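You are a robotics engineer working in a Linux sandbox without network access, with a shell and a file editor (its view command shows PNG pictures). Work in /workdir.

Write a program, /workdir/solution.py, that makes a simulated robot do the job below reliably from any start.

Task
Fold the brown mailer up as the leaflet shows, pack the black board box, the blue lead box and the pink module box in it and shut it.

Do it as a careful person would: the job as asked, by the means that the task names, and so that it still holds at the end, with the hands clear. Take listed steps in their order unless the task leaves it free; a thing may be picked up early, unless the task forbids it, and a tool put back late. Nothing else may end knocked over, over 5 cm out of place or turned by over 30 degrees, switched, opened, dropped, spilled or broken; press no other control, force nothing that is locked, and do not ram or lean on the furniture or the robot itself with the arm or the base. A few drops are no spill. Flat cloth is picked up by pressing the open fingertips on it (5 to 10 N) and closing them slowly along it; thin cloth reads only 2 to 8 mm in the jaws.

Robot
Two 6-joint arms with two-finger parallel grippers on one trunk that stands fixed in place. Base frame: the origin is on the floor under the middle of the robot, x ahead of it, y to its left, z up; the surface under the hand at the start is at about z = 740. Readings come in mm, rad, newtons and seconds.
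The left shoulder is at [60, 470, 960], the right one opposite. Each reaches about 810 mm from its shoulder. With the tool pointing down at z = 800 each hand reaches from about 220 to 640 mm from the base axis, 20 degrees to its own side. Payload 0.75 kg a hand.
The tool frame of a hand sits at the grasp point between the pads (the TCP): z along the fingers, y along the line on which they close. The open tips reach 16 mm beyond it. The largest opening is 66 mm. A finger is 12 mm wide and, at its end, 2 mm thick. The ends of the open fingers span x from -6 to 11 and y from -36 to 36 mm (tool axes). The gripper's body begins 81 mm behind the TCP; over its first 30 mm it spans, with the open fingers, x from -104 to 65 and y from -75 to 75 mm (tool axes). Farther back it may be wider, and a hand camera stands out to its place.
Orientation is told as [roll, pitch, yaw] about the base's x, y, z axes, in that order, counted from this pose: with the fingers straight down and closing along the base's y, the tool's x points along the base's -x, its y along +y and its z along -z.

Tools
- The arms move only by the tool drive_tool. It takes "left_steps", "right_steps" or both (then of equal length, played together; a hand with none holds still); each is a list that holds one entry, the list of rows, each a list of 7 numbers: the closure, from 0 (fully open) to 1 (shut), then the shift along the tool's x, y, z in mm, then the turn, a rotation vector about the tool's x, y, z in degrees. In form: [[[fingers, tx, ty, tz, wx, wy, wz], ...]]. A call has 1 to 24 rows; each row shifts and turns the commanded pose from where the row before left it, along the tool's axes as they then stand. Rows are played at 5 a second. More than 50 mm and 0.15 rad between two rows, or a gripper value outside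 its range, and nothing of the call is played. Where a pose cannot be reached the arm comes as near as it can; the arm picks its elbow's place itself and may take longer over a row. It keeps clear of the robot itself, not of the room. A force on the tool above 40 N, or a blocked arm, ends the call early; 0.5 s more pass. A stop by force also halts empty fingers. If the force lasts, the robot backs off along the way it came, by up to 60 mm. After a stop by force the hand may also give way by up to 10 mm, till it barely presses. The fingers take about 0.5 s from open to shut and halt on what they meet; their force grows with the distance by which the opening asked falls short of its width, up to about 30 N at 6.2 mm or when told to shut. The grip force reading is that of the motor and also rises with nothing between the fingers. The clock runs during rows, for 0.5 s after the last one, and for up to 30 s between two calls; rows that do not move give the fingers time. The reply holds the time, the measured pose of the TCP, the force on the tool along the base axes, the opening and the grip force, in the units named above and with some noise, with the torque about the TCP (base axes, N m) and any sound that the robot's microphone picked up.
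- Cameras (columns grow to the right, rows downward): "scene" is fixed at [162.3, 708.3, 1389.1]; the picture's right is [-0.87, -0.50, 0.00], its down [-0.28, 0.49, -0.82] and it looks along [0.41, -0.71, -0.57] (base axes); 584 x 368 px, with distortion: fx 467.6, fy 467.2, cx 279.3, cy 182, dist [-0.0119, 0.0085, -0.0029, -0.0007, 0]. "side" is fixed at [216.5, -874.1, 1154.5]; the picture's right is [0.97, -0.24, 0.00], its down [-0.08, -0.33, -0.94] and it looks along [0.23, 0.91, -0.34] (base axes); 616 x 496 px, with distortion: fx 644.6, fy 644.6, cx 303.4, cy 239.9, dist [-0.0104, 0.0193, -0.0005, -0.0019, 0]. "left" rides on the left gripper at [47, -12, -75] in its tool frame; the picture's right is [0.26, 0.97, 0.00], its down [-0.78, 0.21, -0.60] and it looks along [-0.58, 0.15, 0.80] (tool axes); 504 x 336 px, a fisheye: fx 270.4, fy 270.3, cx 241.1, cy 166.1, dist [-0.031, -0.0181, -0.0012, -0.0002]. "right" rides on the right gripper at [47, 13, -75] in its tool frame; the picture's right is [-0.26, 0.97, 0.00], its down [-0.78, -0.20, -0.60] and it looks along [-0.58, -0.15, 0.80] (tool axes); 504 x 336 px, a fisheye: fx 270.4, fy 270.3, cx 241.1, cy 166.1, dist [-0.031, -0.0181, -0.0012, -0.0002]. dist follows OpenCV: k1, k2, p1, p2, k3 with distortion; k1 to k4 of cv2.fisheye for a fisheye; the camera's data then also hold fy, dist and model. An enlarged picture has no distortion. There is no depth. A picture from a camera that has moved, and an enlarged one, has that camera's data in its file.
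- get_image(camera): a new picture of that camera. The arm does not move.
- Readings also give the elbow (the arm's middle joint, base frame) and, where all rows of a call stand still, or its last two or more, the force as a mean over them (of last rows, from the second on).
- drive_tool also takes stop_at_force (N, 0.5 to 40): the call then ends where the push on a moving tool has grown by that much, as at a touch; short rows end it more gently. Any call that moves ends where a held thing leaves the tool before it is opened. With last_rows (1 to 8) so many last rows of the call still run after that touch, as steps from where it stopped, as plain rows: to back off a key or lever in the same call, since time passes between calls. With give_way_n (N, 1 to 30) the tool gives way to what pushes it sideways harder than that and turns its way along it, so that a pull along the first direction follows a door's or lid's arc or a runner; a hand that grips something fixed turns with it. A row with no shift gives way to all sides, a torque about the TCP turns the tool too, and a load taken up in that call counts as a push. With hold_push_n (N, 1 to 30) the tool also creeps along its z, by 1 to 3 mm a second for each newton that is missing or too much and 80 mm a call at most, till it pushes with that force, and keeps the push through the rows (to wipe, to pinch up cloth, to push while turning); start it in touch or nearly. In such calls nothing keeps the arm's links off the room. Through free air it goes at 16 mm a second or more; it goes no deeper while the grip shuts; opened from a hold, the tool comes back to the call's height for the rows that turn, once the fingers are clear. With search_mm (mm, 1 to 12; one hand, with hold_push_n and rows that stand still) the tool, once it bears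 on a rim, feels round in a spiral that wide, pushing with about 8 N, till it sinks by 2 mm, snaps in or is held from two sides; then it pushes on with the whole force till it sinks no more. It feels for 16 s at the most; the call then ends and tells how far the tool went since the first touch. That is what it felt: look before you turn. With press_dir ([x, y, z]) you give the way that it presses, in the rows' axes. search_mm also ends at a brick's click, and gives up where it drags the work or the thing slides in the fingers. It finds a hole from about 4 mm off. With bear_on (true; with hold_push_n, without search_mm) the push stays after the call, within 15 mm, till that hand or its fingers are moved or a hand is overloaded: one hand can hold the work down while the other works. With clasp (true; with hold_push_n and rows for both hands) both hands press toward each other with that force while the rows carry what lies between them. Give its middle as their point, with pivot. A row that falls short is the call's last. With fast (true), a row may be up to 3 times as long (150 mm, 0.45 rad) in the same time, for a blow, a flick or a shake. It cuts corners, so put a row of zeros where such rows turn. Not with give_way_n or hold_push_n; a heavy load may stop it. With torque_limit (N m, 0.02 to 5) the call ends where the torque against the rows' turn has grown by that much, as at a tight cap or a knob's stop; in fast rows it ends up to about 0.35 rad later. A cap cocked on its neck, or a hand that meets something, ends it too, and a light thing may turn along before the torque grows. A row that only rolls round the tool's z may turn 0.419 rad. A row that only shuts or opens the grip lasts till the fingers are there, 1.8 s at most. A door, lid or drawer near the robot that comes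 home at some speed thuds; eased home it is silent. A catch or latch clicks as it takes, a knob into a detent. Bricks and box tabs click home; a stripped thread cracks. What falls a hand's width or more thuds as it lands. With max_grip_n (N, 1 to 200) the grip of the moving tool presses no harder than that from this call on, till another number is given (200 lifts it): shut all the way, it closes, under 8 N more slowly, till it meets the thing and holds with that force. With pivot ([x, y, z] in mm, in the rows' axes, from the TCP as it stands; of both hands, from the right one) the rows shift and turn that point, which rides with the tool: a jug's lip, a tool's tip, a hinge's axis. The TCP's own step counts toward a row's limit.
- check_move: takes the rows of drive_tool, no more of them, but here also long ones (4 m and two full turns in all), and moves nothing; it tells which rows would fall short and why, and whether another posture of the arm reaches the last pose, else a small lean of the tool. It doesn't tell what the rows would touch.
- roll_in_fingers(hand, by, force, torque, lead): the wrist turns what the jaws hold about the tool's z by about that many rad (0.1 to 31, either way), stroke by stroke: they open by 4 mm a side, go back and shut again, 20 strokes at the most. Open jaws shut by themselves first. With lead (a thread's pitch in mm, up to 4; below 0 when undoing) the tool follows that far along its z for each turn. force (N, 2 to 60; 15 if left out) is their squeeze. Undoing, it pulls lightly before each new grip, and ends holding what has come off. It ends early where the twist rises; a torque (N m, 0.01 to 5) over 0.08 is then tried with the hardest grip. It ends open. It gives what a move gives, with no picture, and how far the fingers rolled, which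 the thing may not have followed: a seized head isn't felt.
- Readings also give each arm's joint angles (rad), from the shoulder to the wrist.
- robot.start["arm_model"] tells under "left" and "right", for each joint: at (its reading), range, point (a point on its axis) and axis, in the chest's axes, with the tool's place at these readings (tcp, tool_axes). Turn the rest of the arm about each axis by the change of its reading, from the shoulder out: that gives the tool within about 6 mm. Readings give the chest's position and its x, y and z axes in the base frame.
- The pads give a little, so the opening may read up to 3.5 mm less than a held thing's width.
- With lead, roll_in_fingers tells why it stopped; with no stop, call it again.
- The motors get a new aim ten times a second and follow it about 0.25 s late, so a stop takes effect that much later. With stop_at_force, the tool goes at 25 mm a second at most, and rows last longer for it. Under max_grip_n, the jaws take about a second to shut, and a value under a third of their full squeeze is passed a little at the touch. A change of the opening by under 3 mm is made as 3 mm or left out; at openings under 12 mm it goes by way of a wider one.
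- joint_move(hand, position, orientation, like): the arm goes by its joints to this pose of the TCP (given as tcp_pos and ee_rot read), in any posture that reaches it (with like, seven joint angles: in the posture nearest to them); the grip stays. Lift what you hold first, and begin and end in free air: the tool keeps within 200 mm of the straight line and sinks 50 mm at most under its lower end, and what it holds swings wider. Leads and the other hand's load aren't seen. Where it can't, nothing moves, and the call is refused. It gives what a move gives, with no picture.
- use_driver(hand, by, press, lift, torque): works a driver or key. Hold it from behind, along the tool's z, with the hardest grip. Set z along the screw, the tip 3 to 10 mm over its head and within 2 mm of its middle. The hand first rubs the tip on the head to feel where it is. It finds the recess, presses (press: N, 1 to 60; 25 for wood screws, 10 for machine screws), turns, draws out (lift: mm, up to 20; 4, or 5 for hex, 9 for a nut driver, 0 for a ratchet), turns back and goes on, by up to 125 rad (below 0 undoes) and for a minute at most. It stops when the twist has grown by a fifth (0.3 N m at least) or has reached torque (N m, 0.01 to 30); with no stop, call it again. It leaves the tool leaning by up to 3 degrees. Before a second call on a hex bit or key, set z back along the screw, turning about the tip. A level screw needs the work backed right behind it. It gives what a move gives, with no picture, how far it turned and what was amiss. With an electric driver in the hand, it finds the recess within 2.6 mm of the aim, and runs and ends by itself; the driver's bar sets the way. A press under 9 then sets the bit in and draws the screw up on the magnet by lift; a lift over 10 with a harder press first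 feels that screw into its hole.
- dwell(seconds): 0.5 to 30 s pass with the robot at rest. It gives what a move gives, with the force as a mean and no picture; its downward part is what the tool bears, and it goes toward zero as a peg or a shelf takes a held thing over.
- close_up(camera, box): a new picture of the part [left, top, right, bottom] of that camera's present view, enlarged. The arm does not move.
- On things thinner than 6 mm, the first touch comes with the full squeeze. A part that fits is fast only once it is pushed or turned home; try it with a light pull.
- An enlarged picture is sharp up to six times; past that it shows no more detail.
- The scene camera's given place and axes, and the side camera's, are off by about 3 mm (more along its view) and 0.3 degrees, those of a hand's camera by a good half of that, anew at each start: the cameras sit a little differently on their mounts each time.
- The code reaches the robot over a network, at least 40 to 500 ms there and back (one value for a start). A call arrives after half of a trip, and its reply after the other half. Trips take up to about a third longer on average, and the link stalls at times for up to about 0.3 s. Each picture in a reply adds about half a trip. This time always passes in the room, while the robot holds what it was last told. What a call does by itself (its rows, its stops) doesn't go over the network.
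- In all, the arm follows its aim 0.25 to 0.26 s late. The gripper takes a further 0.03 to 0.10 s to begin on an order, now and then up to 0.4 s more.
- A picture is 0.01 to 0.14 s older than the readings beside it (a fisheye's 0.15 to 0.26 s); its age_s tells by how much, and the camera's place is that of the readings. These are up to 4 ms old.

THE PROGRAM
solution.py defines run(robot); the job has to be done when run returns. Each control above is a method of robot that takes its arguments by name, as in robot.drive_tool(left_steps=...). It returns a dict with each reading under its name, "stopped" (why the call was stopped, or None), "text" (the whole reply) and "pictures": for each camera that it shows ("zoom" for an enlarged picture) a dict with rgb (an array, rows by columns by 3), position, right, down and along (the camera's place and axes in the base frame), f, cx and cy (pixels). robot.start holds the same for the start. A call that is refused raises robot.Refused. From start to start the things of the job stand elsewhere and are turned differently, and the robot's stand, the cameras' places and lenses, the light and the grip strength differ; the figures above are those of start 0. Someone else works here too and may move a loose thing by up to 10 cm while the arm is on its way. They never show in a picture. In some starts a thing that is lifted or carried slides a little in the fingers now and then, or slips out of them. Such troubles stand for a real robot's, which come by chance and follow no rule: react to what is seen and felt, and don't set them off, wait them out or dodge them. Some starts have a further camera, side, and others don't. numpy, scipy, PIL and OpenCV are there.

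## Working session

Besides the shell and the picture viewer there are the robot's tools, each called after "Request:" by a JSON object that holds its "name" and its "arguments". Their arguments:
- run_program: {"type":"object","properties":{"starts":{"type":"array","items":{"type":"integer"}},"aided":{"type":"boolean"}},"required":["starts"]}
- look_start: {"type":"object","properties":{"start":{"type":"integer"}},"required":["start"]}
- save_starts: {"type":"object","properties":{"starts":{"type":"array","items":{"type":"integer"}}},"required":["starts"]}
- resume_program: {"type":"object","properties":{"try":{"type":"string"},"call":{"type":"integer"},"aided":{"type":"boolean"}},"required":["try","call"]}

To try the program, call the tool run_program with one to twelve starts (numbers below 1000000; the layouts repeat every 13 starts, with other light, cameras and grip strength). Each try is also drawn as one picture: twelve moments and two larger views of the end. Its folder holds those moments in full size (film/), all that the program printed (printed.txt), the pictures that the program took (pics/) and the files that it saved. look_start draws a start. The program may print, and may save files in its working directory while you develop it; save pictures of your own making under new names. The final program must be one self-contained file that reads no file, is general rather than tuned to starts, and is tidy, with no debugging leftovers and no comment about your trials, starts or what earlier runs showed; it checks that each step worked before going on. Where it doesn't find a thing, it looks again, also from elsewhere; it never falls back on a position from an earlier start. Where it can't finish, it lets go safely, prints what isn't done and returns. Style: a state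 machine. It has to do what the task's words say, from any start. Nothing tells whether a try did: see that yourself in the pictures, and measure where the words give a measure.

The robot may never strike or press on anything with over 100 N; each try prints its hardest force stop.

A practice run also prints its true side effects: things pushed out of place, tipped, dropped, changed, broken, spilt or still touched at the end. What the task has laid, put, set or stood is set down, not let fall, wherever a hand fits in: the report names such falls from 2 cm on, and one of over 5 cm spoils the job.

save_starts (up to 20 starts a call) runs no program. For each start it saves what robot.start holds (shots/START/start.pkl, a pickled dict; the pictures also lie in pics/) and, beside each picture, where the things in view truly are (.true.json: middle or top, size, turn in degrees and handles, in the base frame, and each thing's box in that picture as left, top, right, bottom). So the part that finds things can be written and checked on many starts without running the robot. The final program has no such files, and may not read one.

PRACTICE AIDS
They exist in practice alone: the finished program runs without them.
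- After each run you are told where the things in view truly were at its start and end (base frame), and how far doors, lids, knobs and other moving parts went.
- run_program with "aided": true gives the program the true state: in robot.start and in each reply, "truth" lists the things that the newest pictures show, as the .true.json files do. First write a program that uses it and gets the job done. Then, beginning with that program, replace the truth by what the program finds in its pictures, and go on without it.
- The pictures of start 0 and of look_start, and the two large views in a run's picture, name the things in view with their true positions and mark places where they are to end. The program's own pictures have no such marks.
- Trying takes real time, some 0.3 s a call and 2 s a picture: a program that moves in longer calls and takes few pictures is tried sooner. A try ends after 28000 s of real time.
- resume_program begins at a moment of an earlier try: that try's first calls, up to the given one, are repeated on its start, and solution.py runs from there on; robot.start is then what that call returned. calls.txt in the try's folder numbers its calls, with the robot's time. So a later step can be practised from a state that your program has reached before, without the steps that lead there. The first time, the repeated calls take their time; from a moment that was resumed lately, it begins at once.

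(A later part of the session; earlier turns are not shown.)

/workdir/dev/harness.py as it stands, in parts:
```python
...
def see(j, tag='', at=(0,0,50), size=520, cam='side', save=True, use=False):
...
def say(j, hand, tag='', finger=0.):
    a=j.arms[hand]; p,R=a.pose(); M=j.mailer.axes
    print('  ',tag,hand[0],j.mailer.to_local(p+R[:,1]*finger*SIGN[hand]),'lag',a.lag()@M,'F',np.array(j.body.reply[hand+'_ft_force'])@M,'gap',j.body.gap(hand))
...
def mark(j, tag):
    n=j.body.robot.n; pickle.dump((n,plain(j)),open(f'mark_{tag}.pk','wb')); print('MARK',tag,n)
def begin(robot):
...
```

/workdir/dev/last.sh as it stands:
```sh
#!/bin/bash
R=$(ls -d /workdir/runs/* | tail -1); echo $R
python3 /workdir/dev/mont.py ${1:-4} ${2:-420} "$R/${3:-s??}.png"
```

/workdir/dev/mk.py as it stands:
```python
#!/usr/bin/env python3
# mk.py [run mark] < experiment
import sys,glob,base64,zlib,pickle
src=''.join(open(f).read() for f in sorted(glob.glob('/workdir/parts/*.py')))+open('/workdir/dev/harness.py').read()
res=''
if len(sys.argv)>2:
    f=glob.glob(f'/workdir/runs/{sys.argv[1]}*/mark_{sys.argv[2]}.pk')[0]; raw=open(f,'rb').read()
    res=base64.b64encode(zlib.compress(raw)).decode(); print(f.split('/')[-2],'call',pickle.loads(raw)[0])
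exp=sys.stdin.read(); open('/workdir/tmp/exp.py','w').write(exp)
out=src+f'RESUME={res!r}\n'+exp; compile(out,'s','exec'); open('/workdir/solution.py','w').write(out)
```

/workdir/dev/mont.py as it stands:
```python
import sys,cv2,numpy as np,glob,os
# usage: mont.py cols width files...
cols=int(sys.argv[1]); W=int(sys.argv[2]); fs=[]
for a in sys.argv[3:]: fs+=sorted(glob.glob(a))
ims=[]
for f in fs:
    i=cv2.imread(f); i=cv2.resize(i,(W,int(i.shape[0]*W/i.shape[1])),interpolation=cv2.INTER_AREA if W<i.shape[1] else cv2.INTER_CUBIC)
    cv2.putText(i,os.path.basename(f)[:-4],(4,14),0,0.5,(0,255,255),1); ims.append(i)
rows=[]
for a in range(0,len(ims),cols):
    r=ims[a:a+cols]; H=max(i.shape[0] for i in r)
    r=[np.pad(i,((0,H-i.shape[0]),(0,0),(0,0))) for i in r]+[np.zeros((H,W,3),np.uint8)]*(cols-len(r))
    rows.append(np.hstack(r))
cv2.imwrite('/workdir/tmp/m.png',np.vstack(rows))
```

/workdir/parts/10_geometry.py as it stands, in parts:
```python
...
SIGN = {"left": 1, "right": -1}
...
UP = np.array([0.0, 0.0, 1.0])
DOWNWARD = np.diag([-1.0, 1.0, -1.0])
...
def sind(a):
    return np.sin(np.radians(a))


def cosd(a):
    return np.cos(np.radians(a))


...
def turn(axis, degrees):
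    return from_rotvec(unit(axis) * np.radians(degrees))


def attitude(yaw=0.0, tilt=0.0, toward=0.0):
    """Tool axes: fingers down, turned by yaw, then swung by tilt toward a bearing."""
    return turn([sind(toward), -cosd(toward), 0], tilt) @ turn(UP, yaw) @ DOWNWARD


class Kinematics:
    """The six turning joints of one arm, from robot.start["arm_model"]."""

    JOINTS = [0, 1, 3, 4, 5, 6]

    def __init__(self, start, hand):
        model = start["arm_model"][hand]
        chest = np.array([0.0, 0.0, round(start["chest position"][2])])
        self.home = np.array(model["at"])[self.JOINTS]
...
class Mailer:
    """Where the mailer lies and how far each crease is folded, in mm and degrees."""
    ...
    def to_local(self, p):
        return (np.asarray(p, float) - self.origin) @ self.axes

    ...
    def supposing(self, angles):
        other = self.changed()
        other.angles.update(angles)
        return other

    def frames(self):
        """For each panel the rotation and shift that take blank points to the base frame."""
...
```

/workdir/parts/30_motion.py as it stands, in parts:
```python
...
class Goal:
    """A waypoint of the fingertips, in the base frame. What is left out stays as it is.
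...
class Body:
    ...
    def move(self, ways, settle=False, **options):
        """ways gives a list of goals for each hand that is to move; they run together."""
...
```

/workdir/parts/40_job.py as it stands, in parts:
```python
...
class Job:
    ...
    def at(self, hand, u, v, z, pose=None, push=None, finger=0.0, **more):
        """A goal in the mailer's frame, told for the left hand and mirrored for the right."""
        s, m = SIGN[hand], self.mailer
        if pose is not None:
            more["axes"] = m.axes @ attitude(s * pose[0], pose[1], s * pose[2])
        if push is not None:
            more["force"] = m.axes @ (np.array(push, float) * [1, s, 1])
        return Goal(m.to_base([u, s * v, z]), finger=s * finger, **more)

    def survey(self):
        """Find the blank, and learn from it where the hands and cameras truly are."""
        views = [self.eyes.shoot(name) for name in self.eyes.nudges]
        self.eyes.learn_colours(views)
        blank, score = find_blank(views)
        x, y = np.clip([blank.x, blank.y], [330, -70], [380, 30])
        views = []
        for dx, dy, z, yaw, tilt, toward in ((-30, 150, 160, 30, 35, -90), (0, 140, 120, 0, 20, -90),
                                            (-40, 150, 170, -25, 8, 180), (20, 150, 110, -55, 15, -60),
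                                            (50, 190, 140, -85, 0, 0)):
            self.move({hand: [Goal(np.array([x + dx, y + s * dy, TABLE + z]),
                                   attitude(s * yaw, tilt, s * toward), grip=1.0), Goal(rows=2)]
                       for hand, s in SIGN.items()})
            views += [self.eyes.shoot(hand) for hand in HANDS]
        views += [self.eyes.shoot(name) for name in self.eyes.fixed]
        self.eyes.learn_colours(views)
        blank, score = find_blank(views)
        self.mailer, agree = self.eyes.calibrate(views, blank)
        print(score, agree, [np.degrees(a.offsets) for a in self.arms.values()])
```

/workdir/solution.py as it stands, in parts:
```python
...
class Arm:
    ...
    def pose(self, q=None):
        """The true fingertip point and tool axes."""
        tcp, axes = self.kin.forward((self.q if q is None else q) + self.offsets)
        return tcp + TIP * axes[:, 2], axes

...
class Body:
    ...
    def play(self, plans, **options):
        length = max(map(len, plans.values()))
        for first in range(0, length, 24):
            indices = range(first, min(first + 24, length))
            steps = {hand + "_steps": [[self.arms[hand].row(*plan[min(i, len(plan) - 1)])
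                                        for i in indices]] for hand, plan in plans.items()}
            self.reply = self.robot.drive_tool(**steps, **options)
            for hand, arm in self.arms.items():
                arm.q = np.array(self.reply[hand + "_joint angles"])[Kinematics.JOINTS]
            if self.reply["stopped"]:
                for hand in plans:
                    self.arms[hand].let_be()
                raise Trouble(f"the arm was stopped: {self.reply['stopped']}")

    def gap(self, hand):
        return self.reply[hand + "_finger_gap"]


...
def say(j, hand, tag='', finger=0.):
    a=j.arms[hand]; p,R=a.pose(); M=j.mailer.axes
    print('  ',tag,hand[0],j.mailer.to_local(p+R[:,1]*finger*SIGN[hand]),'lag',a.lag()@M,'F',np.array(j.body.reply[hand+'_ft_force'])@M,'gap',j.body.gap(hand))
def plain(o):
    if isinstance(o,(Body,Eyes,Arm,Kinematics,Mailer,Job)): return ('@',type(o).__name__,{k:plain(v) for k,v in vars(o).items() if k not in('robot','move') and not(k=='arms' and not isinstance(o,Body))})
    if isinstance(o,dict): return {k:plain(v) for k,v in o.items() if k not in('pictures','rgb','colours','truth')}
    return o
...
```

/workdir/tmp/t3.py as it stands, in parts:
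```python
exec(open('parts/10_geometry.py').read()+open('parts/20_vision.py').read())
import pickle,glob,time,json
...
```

View /workdir/tmp/m.png

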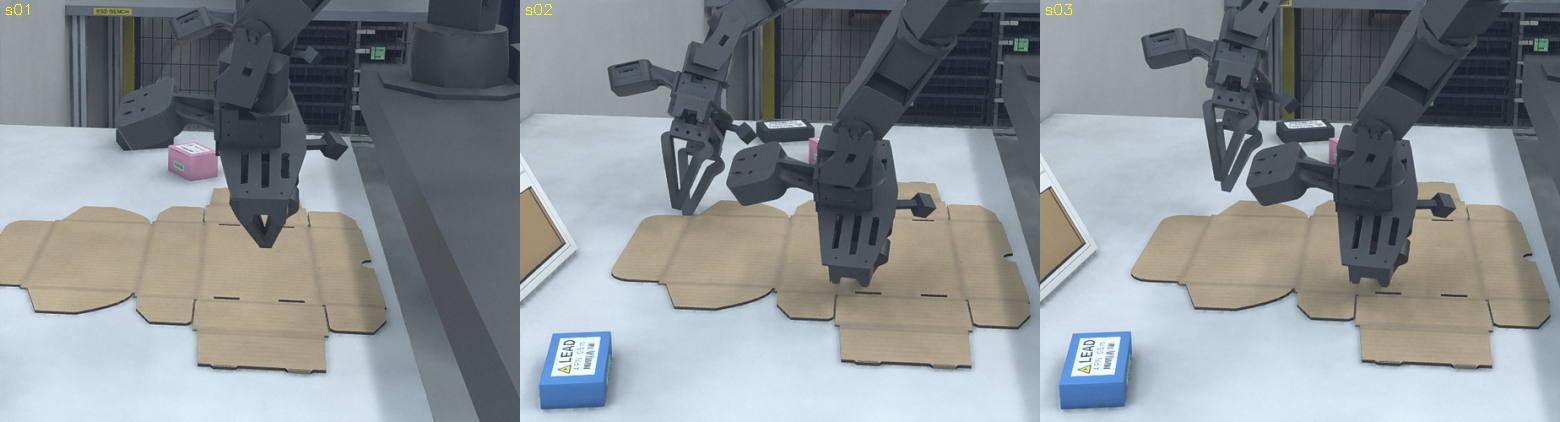

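```bash
cd /workdir; python3 dev/mk.py 013 a <<'E'
def run(robot):
    j=begin(robot)
    L,R='left','right'
    j.move({L:[j.at(L,40,70,20,(0,30,-90))],R:[j.at(R,238,100,70,(0,28,-65),grip=0.,finger=33),j.at(R,238,97,12,finger=33)]},settle=True)
    j.move({L:[j.at(L,40,70,3,pace=6),j.at(L,40,70,3,push=(0,0,-22),rows=2)]}); say(j,L,'hold')
    j.move({R:[j.at(R,238,97,0,pace=6,finger=33),j.at(R,238,97,0,push=(0,0,-6),finger=33)]}); say(j,R,'touch',33)
    j.move({R:[j.at(R,238,88.5,0,push=(0,-3,-6),rows=2,finger=33)]}); say(j,R,'load',33)
    for f in (-4,-2,0):
        j.move({R:[j.at(R,238,88.5,0,push=(0,-3,f),rows=2,finger=33)]}); say(j,R,f,33)
    for a0,a1 in((1,4),(6,24),(26,40)):
        w=[]
        for a in range(a0,a1+1,1 if a0<2 else 2):
            rot,sh=j.mailer.supposing({'back':a,'lid':a*.55}).frames()['tuck']; p=j.mailer.to_local(rot@[238,-88.5,.5]+sh)
            w.append(j.at(R,p[0],-p[1],p[2],push=(0,-3,0),finger=33))
        j.move({R:w}); say(j,R,a1,33); see(j,at=(120,0,40))
    j.move({R:[j.at(R,p[0],105,p[2],push=(0,0,0),finger=33,pace=6),j.at(R,p[0],180,p[2]+40,finger=33)]}); see(j,'rel',at=(120,0,40))
E
```

```text
013_start5 call 31
```

Request:
{"name": "resume_program", "arguments": {"try": "013_start5", "call": 31, "aided": true}}

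```text
start 5: the program ran to its end; ended at 59 s after 18 calls; force stops 0; side effects: sample mailer is still touched; picture: runs/014_start5/film.png
truly, at the start (base frame, mm): brown mailer middle [322.0, 14.0, 741.0], turned -84.0 degrees; black board box middle [491.0, -435.0, 749.0], turned 21.0 degrees; brown mailer inside top [326.0, 15.0, 743.0], turned -84.0 degrees; blue lead box middle [567.0, 263.0, 750.0], turned -77.0 degrees; pink module box middle [413.0, -306.0, 757.0], turned 126.0 degrees; brown mailer back wall middle [407.0, 23.0, 741.0], turned to -0.0 degrees (shut 90.0, open 0.0); brown mailer left outer wall middle [308.0, 146.0, 741.0], turned to -0.0 degrees (shut 90.0, open 0.0); brown mailer left back ear middle [393.0, 147.0, 741.0], turned to 0.0 degrees (shut 90.0, open 0.0); brown mailer right inner wall middle [342.0, -181.0, 741.0], turned to 0.0 degrees (shut 90.0, open 0.0); brown mailer right wall top middle [339.0, -150.0, 741.0], turned to 0.0 degrees (shut 90.0, open 0.0); brown mailer front wall middle [237.0, 6.0, 741.0], turned to 0.0 degrees (shut 90.0, open 0.0); brown mailer left wall top middle [305.0, 178.0, 741.0], turned to 0.0 degrees (shut 90.0, open 0.0); brown mailer right outer wall middle [335.0, -118.0, 741.0], turned to -0.0 degrees (shut 90.0, open 0.0); brown mailer left front ear middle [225.0, 130.0, 741.0], turned to -0.0 degrees (shut 90.0, open 0.0); brown mailer lid middle [490.0, 32.0, 741.0], turned to -0.0 degrees (shut 90.0, open 0.0); brown mailer right back ear middle [418.0, -101.0, 741.0], turned to 0.0 degrees (shut 90.0, open 0.0)
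truly, at the end (base frame, mm): brown mailer middle [327.0, -17.0, 741.0], turned -88.0 degrees; black board box middle [491.0, -435.0, 749.0], turned 21.0 degrees; brown mailer inside top [331.0, -17.0, 743.0], turned -88.0 degrees; blue lead box middle [567.0, 263.0, 750.0], turned -77.0 degrees; pink module box middle [413.0, -306.0, 757.0], turned 126.0 degrees; brown mailer left outer wall middle [322.0, 115.0, 742.0], turned to 0.1 degrees (shut 90.0, open 0.0); brown mailer left back ear middle [406.0, 111.0, 742.0], turned to 0.1 degrees (shut 90.0, open 0.0); brown mailer back wall middle [413.0, -14.0, 742.0], turned to 0.6 degrees (shut 90.0, open 0.0); brown mailer left wall top middle [321.0, 147.0, 742.0], turned to 0.4 degrees (shut 90.0, open 0.0); brown mailer left inner wall middle [319.0, 179.0, 742.0], turned to -0.0 degrees (shut 90.0, open 0.0); brown mailer left front ear middle [238.0, 104.0, 742.0], turned to 0.1 degrees (shut 90.0, open 0.0); brown mailer left lid wing middle [493.0, 103.0, 742.0], turned to 0.0 degrees (shut 90.0, open 0.0); brown mailer front wall middle [242.0, -21.0, 742.0], turned to 0.1 degrees (shut 90.0, open 0.0); brown mailer lid middle [497.0, -10.0, 742.0], turned to -0.7 degrees (shut 90.0, open 0.0); brown mailer right back ear middle [417.0, -139.0, 742.0], turned to 0.0 degrees (shut 90.0, open 0.0); brown mailer right outer wall middle [333.0, -150.0, 742.0], turned to 0.3 degrees (shut 90.0, open 0.0)
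truly, parts that move: brown mailer back wall turns from 90 (shut) to 0 (open) degrees: -0 at the start, -0 to 3.3 on the way, 0.6 at the end; brown mailer left outer wall turns from 90 (shut) to 0 (open) degrees: -0 at the start, -0 to 0.1 on the way, 0.1 at the end; brown mailer left back ear turns from 90 (shut) to 0 (open) degrees: 0 at the start, 0 to 0.1 on the way, 0.1 at the end; brown mailer right inner wall turns from 90 (shut) to 0 (open) degrees: 0 at the start, 0 to 0 on the way, -0 at the end; brown mailer right wall top turns from 90 (shut) to 0 (open) degrees: 0 at the start, 0 to 0.2 on the way, 0.2 at the end; brown mailer front wall turns from 90 (shut) to 0 (open) degrees: 0 at the start, 0 to 0.1 on the way, 0.1 at the end; brown mailer left wall top turns from 90 (shut) to 0 (open) degrees: 0 at the start, 0 to 0.5 on the way, 0.4 at the end; brown mailer right outer wall turns from 90 (shut) to 0 (open) degrees: -0 at the start, -0 to 0.3 on the way, 0.3 at the end
   hold l [38.3 68.1  5.8] lag [-1.7 -1.9  2.8] F [-1.9  0.7 28.7] gap 0.0
   touch r [235.7 -96.8   4.4] lag [-2.5  0.4  4.1] F [-9.1 -5.5 17.5] gap 65.3
   load r [236.4 -93.9   3.4] lag [-1.4 -5.2  3.1] F [-13.6 -16.7  20.3] gap 66.0
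   -4 r [237.2 -89.9   3.6] lag [-0.5 -1.4  3.7] F [ -6.  -10.   15.6] gap 66.0
   -2 r [237.8 -86.9   4.2] lag [0.2 1.5 4.5] F [-5.  -9.4  9.9] gap 66.0
   0 r [240.  -84.2   4.1] lag [2.4 4.  4.8] F [ 0.2 -4.4  2.6] gap 66.0
   4 r [238.1 -83.9  18.9] lag [1.4 4.4 1.5] F [ 6.2 -0.5 -2.5] gap 66.0
T 0  (327.0, -17.0, 741.0, 2.0, 0) back=3 lid=3
   24 r [194.9 -65.2 102. ] lag [-14.   22.8   3.9] F [ 5.3  3.2 -1.7] gap 65.8
T 1  (327.0, -17.0, 741.0, 2.0, 0) back=1 lid=-1
   40 r [149.2 -69.4 150.8] lag [-11.1  18.6   4.4] F [ 5.6  2.8 -0.3] gap 65.8
T 2  (327.0, -17.0, 741.0, 2.0, 0) back=1 lid=-1
T 3 rel (327.0, -17.0, 741.0, 2.0, 0) back=1 lid=-1
```

```bash
cd /workdir; python3 dev/mk.py 013 a <<'E'
def run(robot):
    j=begin(robot)
    L,R='left','right'
    j.move({L:[j.at(L,20,70,20,(0,30,-90))],R:[j.at(R,80,165,70,(0,25,-90),grip=0.,finger=33),j.at(R,80,162,12,finger=33)]},settle=True)
    j.move({L:[j.at(L,20,70,3,pace=6),j.at(L,20,70,3,push=(0,0,-22),rows=2)]}); say(j,L,'hold')
    j.move({R:[j.at(R,80,162,0,pace=6,push=(0,0,-2),finger=33),j.at(R,80,153,0,push=(0,-5,-2),rows=3,finger=33),j.at(R,80,153,0,push=(0,-5,0),rows=2,finger=33)]}); say(j,R,'edge',33)
    j.move({R:[j.at(R,80,100+53*cosd(a),.5+53*sind(a),(0,25-.4*a,-90),push=(0,-5*cosd(a),-5*sind(a)),finger=33) for a in range(4,65,4)]}); see(j,'arc',save=False)
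    j.move({R:[Goal(shift=(0,0,15),force=np.zeros(3),pace=5),Goal(shift=(0,0,30),grip=1.)]}); see(j,'rel',save=False)
    j.move({R:[j.at(R,80,130,60,(0,0,0)),j.at(R,80,135,3,pace=10),j.at(R,80,135,3,push=(0,0,-5))]}); see(j,'flat',save=False)
    j.move({R:[j.at(R,80,130,70,push=(0,0,0))]}); see(j,'rel',save=False)
    j.move({R:[j.at(R,242,100,70,(0,28,-65),grip=0.,finger=33),j.at(R,242,97,12,finger=33)]},settle=True)
    j.move({R:[j.at(R,242,97,0,pace=6,push=(0,0,-3),finger=33),j.at(R,242,88.5,0,push=(0,-6,-3),rows=2,finger=33),j.at(R,242,88.5,0,push=(0,-6,0),rows=2,finger=33)]}); say(j,R,'edge',33)
    for a0,a1 in((1,4),(6,12),(14,24),(26,40)):
        w=[]
        for a in range(a0,a1+1,1 if a0<2 else 2):
            rot,sh=j.mailer.supposing({'back':a,'lid':a*.7}).frames()['tuck']; p=j.mailer.to_local(rot@[242,-88.5,.5]+sh)
            w.append(j.at(R,p[0],-p[1],p[2],push=(0,-6,0),finger=33))
        j.move({R:w}); say(j,R,a1,33); see(j,at=(120,0,40))
    j.move({R:[j.at(R,p[0],105,p[2],push=(0,0,0),finger=33,pace=6),j.at(R,p[0],180,p[2]+40,finger=33)]}); see(j,'rel',at=(120,0,40))
E
```

```text
013_start5 call 31
```

Request:
{"name": "resume_program", "arguments": {"try": "013_start5", "call": 31, "aided": true}}

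```text
start 5: the program ran to its end; ended at 74 s after 29 calls; force stops 0; side effects: sample mailer is still touched; picture: runs/015_start5/film.png
truly, at the start (base frame, mm): brown mailer middle [322.0, 14.0, 741.0], turned -84.0 degrees; black board box middle [491.0, -435.0, 749.0], turned 21.0 degrees; brown mailer inside top [326.0, 15.0, 743.0], turned -84.0 degrees; blue lead box middle [567.0, 263.0, 750.0], turned -77.0 degrees; pink module box middle [413.0, -306.0, 757.0], turned 126.0 degrees; brown mailer back wall middle [407.0, 23.0, 741.0], turned to -0.0 degrees (shut 90.0, open 0.0); brown mailer left outer wall middle [308.0, 146.0, 741.0], turned to -0.0 degrees (shut 90.0, open 0.0); brown mailer left back ear middle [393.0, 147.0, 741.0], turned to 0.0 degrees (shut 90.0, open 0.0); brown mailer right inner wall middle [342.0, -181.0, 741.0], turned to 0.0 degrees (shut 90.0, open 0.0); brown mailer right wall top middle [339.0, -150.0, 741.0], turned to 0.0 degrees (shut 90.0, open 0.0); brown mailer front wall middle [237.0, 6.0, 741.0], turned to 0.0 degrees (shut 90.0, open 0.0); brown mailer left wall top middle [305.0, 178.0, 741.0], turned to 0.0 degrees (shut 90.0, open 0.0); brown mailer right outer wall middle [335.0, -118.0, 741.0], turned to -0.0 degrees (shut 90.0, open 0.0); brown mailer left front ear middle [225.0, 130.0, 741.0], turned to -0.0 degrees (shut 90.0, open 0.0); brown mailer lid middle [490.0, 32.0, 741.0], turned to -0.0 degrees (shut 90.0, open 0.0); brown mailer right back ear middle [418.0, -101.0, 741.0], turned to 0.0 degrees (shut 90.0, open 0.0)
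truly, at the end (base frame, mm): brown mailer middle [332.0, -16.0, 741.0], turned -85.0 degrees; black board box middle [491.0, -435.0, 749.0], turned 21.0 degrees; brown mailer inside top [336.0, -15.0, 743.0], turned -85.0 degrees; blue lead box middle [567.0, 263.0, 750.0], turned -77.0 degrees; pink module box middle [413.0, -306.0, 757.0], turned 126.0 degrees; brown mailer left outer wall middle [320.0, 116.0, 742.0], turned to 0.2 degrees (shut 90.0, open 0.0); brown mailer left back ear middle [404.0, 116.0, 747.0], turned to 0.1 degrees (shut 90.0, open 0.0); brown mailer left wall top middle [317.0, 148.0, 742.0], turned to 0.4 degrees (shut 90.0, open 0.0); brown mailer back wall middle [417.0, -8.0, 747.0], turned to 11.3 degrees (shut 90.0, open 0.0); brown mailer left front ear middle [237.0, 101.0, 742.0], turned to 0.1 degrees (shut 90.0, open 0.0); brown mailer left inner wall middle [314.0, 180.0, 742.0], turned to -0.0 degrees (shut 90.0, open 0.0); brown mailer front wall middle [247.0, -23.0, 742.0], turned to 0.1 degrees (shut 90.0, open 0.0); brown mailer left lid wing middle [489.0, 112.0, 762.0], turned to -0.8 degrees (shut 90.0, open 0.0); brown mailer lid middle [499.0, -1.0, 762.0], turned to -1.7 degrees (shut 90.0, open 0.0); brown mailer right outer wall middle [344.0, -148.0, 742.0], turned to 0.3 degrees (shut 90.0, open 0.0); brown mailer right back ear middle [425.0, -132.0, 752.0], turned to 12.8 degrees (shut 90.0, open 0.0)
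truly, parts that move: brown mailer back wall turns from 90 (shut) to 0 (open) degrees: -0 at the start, -0 to 32.6 on the way, 11.3 at the end; brown mailer left outer wall turns from 90 (shut) to 0 (open) degrees: -0 at the start, -0 to 0.2 on the way, 0.2 at the end; brown mailer left back ear turns from 90 (shut) to 0 (open) degrees: 0 at the start, 0 to 0.1 on the way, 0.1 at the end; brown mailer right inner wall turns from 90 (shut) to 0 (open) degrees: 0 at the start, 0 to 0 on the way, -0 at the end; brown mailer right wall top turns from 90 (shut) to 0 (open) degrees: 0 at the start, 0 to 0.2 on the way, 0.2 at the end; brown mailer front wall turns from 90 (shut) to 0 (open) degrees: 0 at the start, 0 to 0.1 on the way, 0.1 at the end; brown mailer left wall top turns from 90 (shut) to 0 (open) degrees: 0 at the start, 0 to 0.5 on the way, 0.4 at the end; brown mailer right outer wall turns from 90 (shut) to 0 (open) degrees: -0 at the start, -0 to 0.3 on the way, 0.3 at the end
   hold l [19.9 68.7  5.7] lag [-0.1 -1.3  2.7] F [-1.1  0.5 26.6] gap 0.0
   edge r [  81.7 -151.3    2.6] lag [2.6 1.5 3.1] F [ -1.6 -13.9   3.6] gap 66.0
T  arc (327.0, -16.0, 741.0, 2.0, 0) RBE=63
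T  rel (327.0, -16.0, 741.0, 2.0, 0) RBE=29
T  flat (327.0, -16.0, 741.0, 2.0, 0) 
T  rel (327.0, -16.0, 741.0, 2.0, 0) RBE=12
   edge r [241.7 -79.3   4.8] lag [0.4 8.6 6. ] F [ 1.8 -9.9  1.6] gap 66.0
   4 r [241.7 -78.2  24. ] lag [1.1 9.6 5.8] F [10.5 -3.4 -2. ] gap 66.0
T 0  (329.0, -16.0, 741.0, 3.0, 0) back=4 lid=4
   12 r [231.9 -77.1  61.2] lag [-0.5 10.7  5.6] F [10.2 -3.8 -1.9] gap 66.0
T 1  (329.0, -16.0, 741.0, 4.0, 0) back=13 lid=11
   24 r [202.5 -76.3 112.1] lag [-3.6 11.5  6. ] F [ 8.6 -4.5 -1. ] gap 66.0
T 2  (330.0, -16.0, 741.0, 4.0, 0) back=33 lid=12
   40 r [124.1 -52.  161.8] lag [-26.1  35.5   7.1] F [ 3.3  2.9 -1. ] gap 65.8
T 3  (332.0, -16.0, 741.0, 5.0, 0) back=11 LW=-1 lid=-2 RBE=13
T 4 rel (332.0, -16.0, 741.0, 5.0, 0) back=11 LW=-1 lid=-2 RBE=13
```

```bash
cd /workdir; python3 dev/mk.py 013 a <<'E'
def on(j,hand,panel,point,axes,angles,**more):
    s=SIGN[hand]; rot,sh=j.mailer.supposing(angles).frames()[panel]
    return Goal(rot@(np.array(point,float)*[1,s,1])+sh,rot@axes,**more)
def run(robot):
    j=begin(robot); j.mailer=Mailer(326.5,-17,1.5)
    L,R='left','right'
    j.move({L:[j.at(L,160,60,80,(0,35,-70)),j.at(L,160,60,20)],R:[j.at(R,180,155,70,(0,25,-90),grip=0.,finger=33),j.at(R,180,151,12,finger=33)]},settle=True)
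    j.move({L:[j.at(L,160,60,3,pace=6),j.at(L,160,60,3,push=(0,0,-14),rows=2)]}); say(j,L,'hold')
    j.move({R:[j.at(R,180,151,0,pace=6,push=(0,0,-2),finger=33),j.at(R,180,141,0,push=(0,-4.5,-2),rows=3,finger=33),j.at(R,180,141,0,push=(0,-4.5,0),rows=2,finger=33)]}); say(j,R,'edge',33)
    j.move({R:[j.at(R,180,91.5+49.5*cosd(a),.5+49.5*sind(a),(0,25-.4*a,-90),push=(0,-4.5*cosd(a),-4.5*sind(a)),finger=33) for a in range(4,89,4)]}); see(j,'arc',save=False)
    j.move({R:[Goal(shift=(0,0,15),force=np.zeros(3),pace=5),Goal(shift=(0,-60,10))],L:[Goal(shift=(0,0,6),force=np.zeros(3),rows=2),Goal(shift=(0,0,30)),j.at(L,-35,70,30,(0,35,-90))]}); A=see(j,'rel',use=True)
    j.move({L:[j.at(L,-35,70,3,pace=6),j.at(L,-35,70,3,push=(0,0,-18),rows=2)]})
    mark(j,'b')
    w0=A['right wing'] if 'right wing' in A else 42
    ax=turn(UP,15)@attitude(0,90,90); P=(190,116,1.5)
    def g(b,l,w,p=P,**k): return on(j,R,'right wing',p,ax,{'back':b,'lid':l,'right wing':w},**k)
    j.move({R:[g(0,0,w0,(199,152,1.5),grip=.62)]},settle=True)
    j.move({R:[g(0,0,w0,pace=8)]}); j.move({R:[Goal(grip=1.,rows=4)]}); say(j,R,'grip'); see(j,at=(120,0,60))
    for way in ([(b,0,w0-b*.4) for b in range(5,46,5)],[(b,0,np.interp(b,[45,90],[w0-18,0])) for b in range(50,91,5)],[(b,90-b,0) for b in range(95,131,5)],[(b,90-b,0) for b in range(135,166,5)],[(b,90-b,0) for b in range(160,89,-10)],[(88,-10,-6),(88,-20,-12)]):
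        j.move({R:[g(*a) for a in way]}); say(j,R,way[-1]); see(j,at=(60,0,70))
    j.move({R:[Goal(grip=.5,rows=3),g(88,-20,-12,(205,175,1.5))]}); see(j,'rel',at=(60,0,70))
E
```

```text
013_start5 call 31
```

Request:
{"name": "resume_program", "arguments": {"try": "013_start5", "call": 31, "aided": true}}

```text
start 5: the program crashed; ended at 45 s after 6 calls; force stops 0; side effects: sample mailer lid is still touched; sample mailer right dust is still touched; picture: runs/016_start5/film.png
truly, at the start (base frame, mm): brown mailer middle [322.0, 14.0, 741.0], turned -84.0 degrees; black board box middle [491.0, -435.0, 749.0], turned 21.0 degrees; brown mailer inside top [326.0, 15.0, 743.0], turned -84.0 degrees; blue lead box middle [567.0, 263.0, 750.0], turned -77.0 degrees; pink module box middle [413.0, -306.0, 757.0], turned 126.0 degrees; brown mailer back wall middle [407.0, 23.0, 741.0], turned to -0.0 degrees (shut 90.0, open 0.0); brown mailer left outer wall middle [308.0, 146.0, 741.0], turned to -0.0 degrees (shut 90.0, open 0.0); brown mailer left back ear middle [393.0, 147.0, 741.0], turned to 0.0 degrees (shut 90.0, open 0.0); brown mailer right inner wall middle [342.0, -181.0, 741.0], turned to 0.0 degrees (shut 90.0, open 0.0); brown mailer right wall top middle [339.0, -150.0, 741.0], turned to 0.0 degrees (shut 90.0, open 0.0); brown mailer front wall middle [237.0, 6.0, 741.0], turned to 0.0 degrees (shut 90.0, open 0.0); brown mailer left wall top middle [305.0, 178.0, 741.0], turned to 0.0 degrees (shut 90.0, open 0.0); brown mailer right outer wall middle [335.0, -118.0, 741.0], turned to -0.0 degrees (shut 90.0, open 0.0); brown mailer left front ear middle [225.0, 130.0, 741.0], turned to -0.0 degrees (shut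 90.0, open 0.0); brown mailer lid middle [490.0, 32.0, 741.0], turned to -0.0 degrees (shut 90.0, open 0.0); brown mailer right back ear middle [418.0, -101.0, 741.0], turned to 0.0 degrees (shut 90.0, open 0.0)
truly, at the end (base frame, mm): brown mailer middle [328.0, -18.0, 742.0], turned -88.0 degrees; black board box middle [491.0, -435.0, 749.0], turned 21.0 degrees; brown mailer inside top [332.0, -18.0, 743.0], turned -88.0 degrees; blue lead box middle [567.0, 263.0, 750.0], turned -77.0 degrees; pink module box middle [413.0, -306.0, 757.0], turned 126.0 degrees; brown mailer right lid wing middle [502.0, -125.0, 742.0], turned to 0.0 degrees (shut 90.0, open 0.0); brown mailer left lid wing middle [494.0, 101.0, 742.0], turned to 0.3 degrees (shut 90.0, open 0.0); brown mailer lid middle [497.0, -12.0, 741.0], turned to 0.1 degrees (shut 90.0, open 0.0); brown mailer left back ear middle [408.0, 110.0, 742.0], turned to 0.1 degrees (shut 90.0, open 0.0); brown mailer right back ear middle [417.0, -140.0, 742.0], turned to 0.0 degrees (shut 90.0, open 0.0); brown mailer back wall middle [414.0, -15.0, 741.0], turned to -0.0 degrees (shut 90.0, open 0.0); brown mailer tuck flap middle [578.0, -9.0, 742.0], turned to 0.1 degrees (shut 90.0, open 0.0); brown mailer left outer wall middle [323.0, 114.0, 742.0], turned to 0.0 degrees (shut 90.0, open 0.0); brown mailer right outer wall middle [333.0, -151.0, 742.0], turned to 0.0 degrees (shut 90.0, open 0.0); brown mailer left wall top middle [322.0, 146.0, 742.0], turned to 0.4 degrees (shut 90.0, open 0.0); brown mailer right wall top middle [334.0, -183.0, 742.0], turned to 0.2 degrees (shut 90.0, open 0.0)
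truly, parts that move: brown mailer back wall turns from 90 (shut) to 0 (open) degrees: -0 at the start, -0 to -0 on the way, -0 at the end; brown mailer left outer wall turns from 90 (shut) to 0 (open) degrees: -0 at the start, -0 to -0 on the way, 0 at the end; brown mailer left back ear turns from 90 (shut) to 0 (open) degrees: 0 at the start, 0 to 0.1 on the way, 0.1 at the end; brown mailer right inner wall turns from 90 (shut) to 0 (open) degrees: 0 at the start, 0 to 0 on the way, -0 at the end; brown mailer right wall top turns from 90 (shut) to 0 (open) degrees: 0 at the start, 0 to 0.2 on the way, 0.2 at the end; brown mailer front wall turns from 90 (shut) to 0 (open) degrees: 0 at the start, 0 to 0 on the way, 0 at the end; brown mailer left wall top turns from 90 (shut) to 0 (open) degrees: 0 at the start, 0 to 0.5 on the way, 0.4 at the end; brown mailer right outer wall turns from 90 (shut) to 0 (open) degrees: -0 at the start, -0 to -0 on the way, 0 at the end
   hold l [160.3  58.4   6.9] lag [ 0.3 -1.6  3.9] F [-3.3  2.9 20.5] gap 0.0
   edge r [ 182.9 -141.5    1.8] lag [ 3.9 -0.8  2.4] F [ -1.7 -14.    5.1] gap 66.0
Traceback (most recent call last):
  File "solution.py", line 738, in run
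    j.move({R:[j.at(R,180,91.5+49.5*cosd(a),.5+49.5*sind(a),(0,25-.4*a,-90),push=(0,-4.5*cosd(a),-4.5*sind(a)),finger=33) for a in range(4,89,4)]}); see(j,'arc',save=False)
    ~~~~~~^^^^^^^^^^^^^^^^^^^^^^^^^^^^^^^^^^^^^^^^^^^^^^^^^^^^^^^^^^^^^^^^^^^^^^^^^^^^^^^^^^^^^^^^^^^^^^^^^^^^^^^^^^^^^^^^^^^^^^^^^^^^^^^^^^^^^^^^^
  File "solution.py", line 549, in move
    plans = {hand: self.arms[hand].plan(goals) for hand, goals in ways.items()}
                   ~~~~~~~~~~~~~~~~~~~~^^^^^^^
  File "solution.py", line 508, in plan
    raise Trouble(f"the place {np.round(tip)} is out of reach")
<run_path>.Trouble: the place [508. -83. 785.] is out of reach
```

```bash
cd /workdir; dev/last.sh 3 500
```

```text
/workdir/runs/016_start5Traceback (most recent call last):
  File "/workdir/dev/mont.py", line 14, in <module>
    cv2.imwrite('/workdir/tmp/m.png',np.vstack(rows))
                                     ~~~~~~~~~^^^^^^
    return _nx.concatenate(arrs, 0, dtype=dtype, casting=casting)
           ~~~~~~~~~~~~~~~^^^^^^^^^^^^^^^^^^^^^^^^^^^^^^^^^^^^^^^
ValueError: need at least one array to concatenate
```

View /workdir/tmp/m.png

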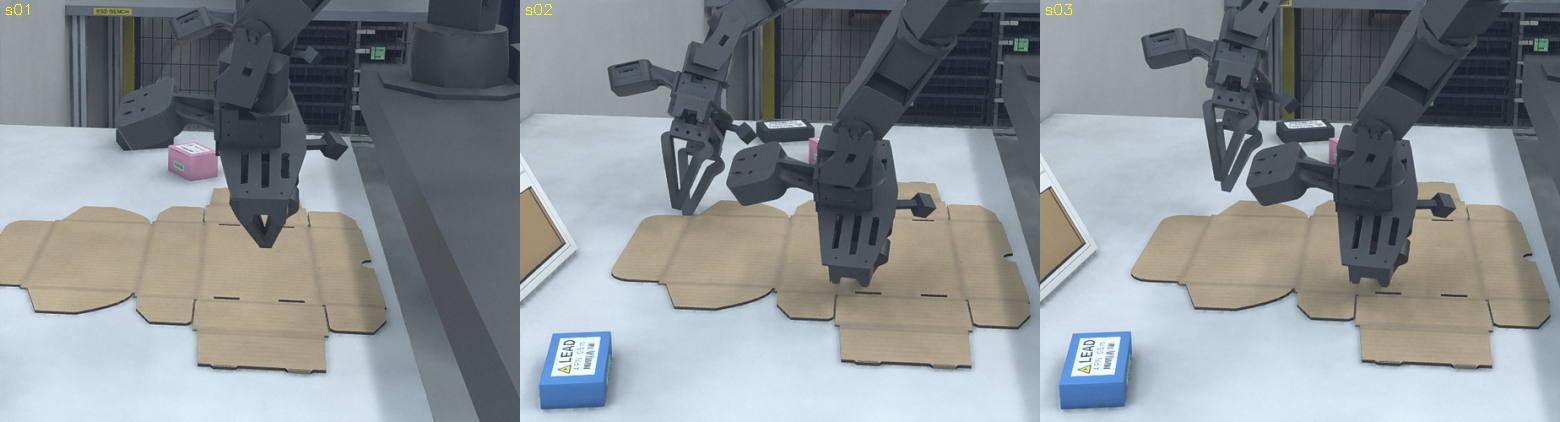

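```bash
cd /workdir; python3 - <<'E'
import re
p='parts/10_geometry.py'; s=open(p).read()
a=s.index('def attitude'); b=s.index('class Kinematics')
s=s[:a]+'''def attitude(hand, yaw=0.0, lean=0.0, pitch=0.0):
    """Tool axes, told for the left hand and mirrored for the right. From pointing down, pitch
    swings the fingers ahead, lean swings them inward, and yaw turns all that about the vertical."""
    s = SIGN[hand]
    return turn(UP, s * yaw) @ turn([-s, 0, 0], lean) @ turn([0, -1, 0], pitch) @ DOWNWARD


'''+s[b:]
open(p,'w').write(s)
p='parts/40_job.py'; s=open(p).read()
s=s.replace("m.axes @ attitude(s * pose[0], pose[1], s * pose[2])","m.axes @ attitude(hand, *pose)")
s=s.replace('''for dx, dy, z, yaw, tilt, toward in ((-30, 150, 160, 30, 35, -90), (0, 140, 120, 0, 20, -90),
                                            (-40, 150, 170, -25, 8, 180), (20, 150, 110, -55, 15, -60),
                                            (50, 190, 140, -85, 0, 0)):''','''for dx, dy, z, *pose in ((-30, 150, 160, 30, 30, -15), (0, 140, 120, 0, 20, 0),
                                 (-40, 150, 170, -25, 0, -8), (20, 150, 110, -55, 0, 15),
                                 (50, 190, 140, -85, 0, 0)):''')
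s=s.replace("attitude(s * yaw, tilt, s * toward)","attitude(hand, *pose)")
s=s.replace('''    def survey(self):''','''    def on(self, hand, panel, point, pose, angles, push=None, finger=0.0, **more):
        """A goal that rides on a panel, told in the flat blank, for the creases at these angles."""
        s = SIGN[hand]
        rot, shift = self.mailer.supposing(angles).frames()[panel]
        if pose is not None:
            more["axes"] = rot @ attitude(hand, *pose)
        if push is not None:
            more["force"] = rot @ (np.array(push, float) * [1, s, 1])
        return Goal(rot @ (np.array(point, float) * [1, s, 1]) + shift, finger=s * finger, **more)

    def survey(self):''')
open(p,'w').write(s)
E
cat > dev/dry.py <<'E'
# dry run of solution.py (must be a resume experiment or define dry_job): reach and clearance
import sys,numpy as np,pickle,traceback
G={'__name__':'sol'}; exec(open('/workdir/solution.py').read(),G)
class Fake:
    Refused=KeyError; start=pickle.load(open('/workdir/shots/5/start.pkl','rb'))
    def drive_tool(s,**kw):
        r={'stopped':None,'text':''}
        for h,a in J[0].arms.items():
            q=np.zeros(7); q[[0,1,3,4,5,6]]=a.aim; r[h+'_joint angles']=q; r[h+'_finger_gap']=max(2.5,66*(1-a.grip)); r[h+'_ft_force']=np.zeros(3)
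        return r
J=[]; ob=G['begin']
def begin(r): J.append(ob(r)); return J[0]
G['begin']=begin; G['see']=lambda j,*a,**k:dict(j.mailer.angles); G['say']=lambda *a,**k:None; G['mark']=lambda *a:None
def cloud(a,q,g):
    p,R=a.pose(q); y=52+23*(1-g)
    P=[(x,s*y,z) for x in(-30,0,30) for s in(-1,1) for z in(-97,-130)]+[(x,s*22,z) for x in(-104,-70) for s in(-1,1) for z in(-97,-150)]+[(65,s*15,z) for s in(-1,1) for z in(-85,-105)]+[(x,s*25,z) for x in(-30,30) for s in(-1,1) for z in(-170,-240)]
    P+=[(x*t,s*(33*(1-g)+2+25*t),-70*t) for x in(-30,23) for s in(-1,1) for t in(.4,1)]
    return p+np.array(P)@R.T
op=G['Body'].play
def play(s,plans,**kw):
    n=max(map(len,plans.values())); low=gap=q5=plate=1e9; jump=0
    for i in range(n):
        C={}
        for h,a in s.arms.items():
            q,g=(plans[h][min(i,len(plans[h])-1)][:2] if h in plans else (a.aim,a.grip)); C[h]=cloud(a,q,g)
            if h in plans:
                low=min(low,C[h][:32,2].min()-740); q5=min(q5,np.degrees(q[4])); pr=plans[h][min(i,len(plans[h]))-1][0] if i else a.aim; jump=max(jump,np.degrees(np.abs(q-pr).max()))
                plate=min(plate,np.maximum(C[h][:,0]-180,C[h][:,2]-833).min())
        gap=min(gap,np.linalg.norm(C['left'][:,None]-C['right'],axis=2).min())
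    if low<40 or gap<45 or q5<15 or jump>14 or plate<20 or '-v' in sys.argv:
        fr=[f for f in traceback.extract_stack() if f.filename=='<string>' and f.name not in('move','play')][-1]
        print(f'{fr.name}:{fr.lineno-L0 if fr.lineno>L0 else fr.lineno} low {low:.0f} hands {gap:.0f} q5 {q5:.0f} jump {jump:.0f} plate {plate:.0f}',{h[0]:np.degrees(p[-1][0]).round() for h,p in plans.items()})
    op(s,plans,**kw)
L0=open('/workdir/solution.py').read().split('\nRESUME=')[0].count('\n')+2
G['Body'].play=play
try: G['run'](Fake()); print('dry ok')
except Exception as e:
    print('DRY FAIL',repr(e),[(f.name,f.lineno-L0 if f.lineno>L0 else f.lineno) for f in traceback.extract_tb(e.__traceback__) if f.filename=='<string>'])
E
cat > tmp/e.py <<'E'
def run(robot):
    j=begin(robot); j.mailer=Mailer(326.5,-17,1.5)
    L,R='left','right'
    j.move({L:[j.at(L,160,60,80,(0,32,12)),j.at(L,160,60,20)],R:[j.at(R,175,155,70,(0,25,10),grip=0.,finger=33),j.at(R,175,151,12,finger=33)]},settle=True)
    j.move({L:[j.at(L,160,60,3,pace=6),j.at(L,160,60,3,push=(0,0,-14),rows=2)]}); say(j,L,'hold')
    j.move({R:[j.at(R,175,151,0,pace=6,push=(0,0,-2),finger=33),j.at(R,175,141,0,push=(0,-4.5,-2),rows=3,finger=33),j.at(R,175,141,0,push=(0,-4.5,0),rows=2,finger=33)]}); say(j,R,'edge',33)
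    j.move({R:[j.at(R,175,91.5+49.5*cosd(a),.5+49.5*sind(a),(0,25-.2*a,10+.1*a),push=(0,-4.5*cosd(a),-4.5*sind(a)),finger=33) for a in range(4,89,4)]}); see(j,'arc',save=False)
    j.move({R:[Goal(shift=(0,0,15),force=np.zeros(3),pace=5),Goal(shift=(0,-60,10))],L:[Goal(shift=(0,0,6),force=np.zeros(3),rows=2),Goal(shift=(0,0,30)),j.at(L,-35,70,30,(0,35,0))]}); A=see(j,'rel',use=True)
    j.move({L:[j.at(L,-35,70,3,pace=6),j.at(L,-35,70,3,push=(0,0,-18),rows=2)]})
    mark(j,'b')
    w0=A.get('right wing') or 42
    P=(190,116,1.5)
    def g(b,l,w,p=P,**k): return j.on(R,'right wing',p,(0,90,-15),{'back':b,'lid':l,'right wing':w},**k)
    j.move({R:[g(0,0,w0,(199,152,1.5),grip=.68)]},settle=True)
    j.move({R:[g(0,0,w0,pace=8)]}); j.move({R:[Goal(grip=1.,rows=4)]}); say(j,R,'grip'); see(j,at=(120,0,60))
    for way in ([(b,0,w0-b*.4) for b in range(5,46,5)],[(b,0,np.interp(b,[45,90],[w0-18,0])) for b in range(50,91,5)],[(b,90-b,0) for b in range(95,131,5)],[(b,90-b,0) for b in range(135,166,5)],[(b,90-b,0) for b in range(160,89,-10)],[(88,-10,-6),(88,-20,-12)]):
        j.move({R:[g(*a) for a in way]}); say(j,R,way[-1]); see(j,at=(60,0,70))
    j.move({R:[Goal(grip=.5,rows=3),g(88,-20,-12,(205,175,1.5))]}); see(j,'rel',at=(60,0,70))
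E
python3 dev/mk.py 013 a < tmp/e.py; python3 dev/dry.py
```

```text
013_start5 call 31
run:15 low 31 hands 257 q5 73 jump 1 plate 300 {'r': array([ 21.,  63.,  56.,  54.,  73., -11.])}
run:15 low 37 hands 265 q5 73 jump 0 plate 300 {'r': array([ 21.,  63.,  56.,  54.,  73., -11.])}
dry ok
```

Request:
{"name": "resume_program", "arguments": {"try": "013_start5", "call": 31, "aided": true}}

```text
start 5: the program ran to its end; ended at 82 s after 31 calls; force stops 0; side effects: sample mailer is still touched; picture: runs/017_start5/film.png
truly, at the start (base frame, mm): brown mailer middle [322.0, 14.0, 741.0], turned -84.0 degrees; black board box middle [491.0, -435.0, 749.0], turned 21.0 degrees; brown mailer inside top [326.0, 15.0, 743.0], turned -84.0 degrees; blue lead box middle [567.0, 263.0, 750.0], turned -77.0 degrees; pink module box middle [413.0, -306.0, 757.0], turned 126.0 degrees; brown mailer back wall middle [407.0, 23.0, 741.0], turned to -0.0 degrees (shut 90.0, open 0.0); brown mailer left outer wall middle [308.0, 146.0, 741.0], turned to -0.0 degrees (shut 90.0, open 0.0); brown mailer left back ear middle [393.0, 147.0, 741.0], turned to 0.0 degrees (shut 90.0, open 0.0); brown mailer right inner wall middle [342.0, -181.0, 741.0], turned to 0.0 degrees (shut 90.0, open 0.0); brown mailer right wall top middle [339.0, -150.0, 741.0], turned to 0.0 degrees (shut 90.0, open 0.0); brown mailer front wall middle [237.0, 6.0, 741.0], turned to 0.0 degrees (shut 90.0, open 0.0); brown mailer left wall top middle [305.0, 178.0, 741.0], turned to 0.0 degrees (shut 90.0, open 0.0); brown mailer right outer wall middle [335.0, -118.0, 741.0], turned to -0.0 degrees (shut 90.0, open 0.0); brown mailer left front ear middle [225.0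, 130.0, 741.0], turned to -0.0 degrees (shut 90.0, open 0.0); brown mailer lid middle [490.0, 32.0, 741.0], turned to -0.0 degrees (shut 90.0, open 0.0); brown mailer right back ear middle [418.0, -101.0, 741.0], turned to 0.0 degrees (shut 90.0, open 0.0)
truly, at the end (base frame, mm): brown mailer middle [327.0, -18.0, 741.0], turned -88.0 degrees; black board box middle [491.0, -435.0, 749.0], turned 21.0 degrees; brown mailer inside top [331.0, -18.0, 743.0], turned -88.0 degrees; blue lead box middle [567.0, 263.0, 750.0], turned -77.0 degrees; pink module box middle [413.0, -306.0, 757.0], turned 126.0 degrees; brown mailer left outer wall middle [323.0, 115.0, 742.0], turned to 0.1 degrees (shut 90.0, open 0.0); brown mailer left front ear middle [239.0, 104.0, 742.0], turned to 0.1 degrees (shut 90.0, open 0.0); brown mailer front wall middle [242.0, -20.0, 742.0], turned to 0.1 degrees (shut 90.0, open 0.0); brown mailer left wall top middle [322.0, 147.0, 742.0], turned to 0.4 degrees (shut 90.0, open 0.0); brown mailer left inner wall middle [321.0, 179.0, 742.0], turned to -0.0 degrees (shut 90.0, open 0.0); brown mailer left back ear middle [407.0, 109.0, 742.0], turned to 0.1 degrees (shut 90.0, open 0.0); brown mailer back wall middle [413.0, -15.0, 742.0], turned to -0.0 degrees (shut 90.0, open 0.0); brown mailer right back ear middle [415.0, -140.0, 742.0], turned to 0.0 degrees (shut 90.0, open 0.0); brown mailer right lid wing middle [501.0, -126.0, 742.0], turned to 0.0 degrees (shut 90.0, open 0.0); brown mailer right inner wall middle [333.0, -214.0, 742.0], turned to -0.0 degrees (shut 90.0, open 0.0); brown mailer right wall top middle [332.0, -183.0, 742.0], turned to 0.2 degrees (shut 90.0, open 0.0)
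truly, parts that move: brown mailer back wall turns from 90 (shut) to 0 (open) degrees: -0 at the start, -0.1 to -0 on the way, -0 at the end; brown mailer left outer wall turns from 90 (shut) to 0 (open) degrees: -0 at the start, -0 to 0.1 on the way, 0.1 at the end; brown mailer left back ear turns from 90 (shut) to 0 (open) degrees: 0 at the start, 0 to 0.1 on the way, 0.1 at the end; brown mailer right inner wall turns from 90 (shut) to 0 (open) degrees: 0 at the start, 0 to 0 on the way, -0 at the end; brown mailer right wall top turns from 90 (shut) to 0 (open) degrees: 0 at the start, 0 to 0.2 on the way, 0.2 at the end; brown mailer front wall turns from 90 (shut) to 0 (open) degrees: 0 at the start, 0 to 0.1 on the way, 0.1 at the end; brown mailer left wall top turns from 90 (shut) to 0 (open) degrees: 0 at the start, 0 to 0.5 on the way, 0.4 at the end; brown mailer right outer wall turns from 90 (shut) to 0 (open) degrees: -0 at the start, -0 to 0.1 on the way, 0 at the end
   hold l [161.6  58.9   7.8] lag [ 1.6 -1.1  4.8] F [-0.8  0.7 17.7] gap 0.0
   edge r [ 176.4 -142.2    3.2] lag [ 2.2 -1.3  3.6] F [ -4.7 -14.1   7.5] gap 66.0
T  arc (327.0, -17.0, 742.0, 2.0, 0) 
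T 0 rel (327.0, -17.0, 742.0, 2.0, 0) 
MARK b 42
   grip r [ 191.9 -106.5   18.3] lag [1.9 3.2 0.4] F [-3.9 -1.4  1.9] gap 0.0
T 1  (327.0, -18.0, 741.0, 2.0, 0) 
   (45, 0, 24.0) r [ 144.6 -113.2  103.8] lag [0.7 0.7 0.9] F [ 3.9  0.8 -2.1] gap 0.0
T 2  (327.0, -18.0, 741.0, 2.0, 0) 
   (90, 0, np.float64(0.0)) r [  56.9 -114.1  137.6] lag [0.4 1.9 2.6] F [ 2.7  0.7 -3.1] gap 0.0
T 3  (327.0, -18.0, 741.0, 2.0, 0) 
   (130, -40, 0) r [  20.9 -113.6  124.9] lag [1.7 2.4 3.5] F [1.4 0.4 1.7] gap 0.0
T 4  (327.0, -18.0, 741.0, 2.0, 0) 
   (165, -75, 0) r [   2.8 -114.6   93.8] lag [2.3 1.4 1.8] F [ 1.1 -0.7  1.8] gap 0.0
T 5  (327.0, -18.0, 741.0, 2.0, 0) 
   (90, 0, 0) r [  56.7 -114.6  137.1] lag [0.2 1.4 2.1] F [-2.3 -0.6  2.1] gap 0.0
T 6  (327.0, -18.0, 741.0, 2.0, 0) 
   (88, -20, -12) r [  92.2 -114.2  128.5] lag [0.7 1.3 1. ] F [-3.1 -0.6  1.7] gap 0.0
T 7  (327.0, -18.0, 741.0, 2.0, 0) 
T 8 rel (327.0, -18.0, 741.0, 2.0, 0)
```

```bash
cd /workdir; dev/last.sh 3 500
```

```text
/workdir/runs/017_start5
```

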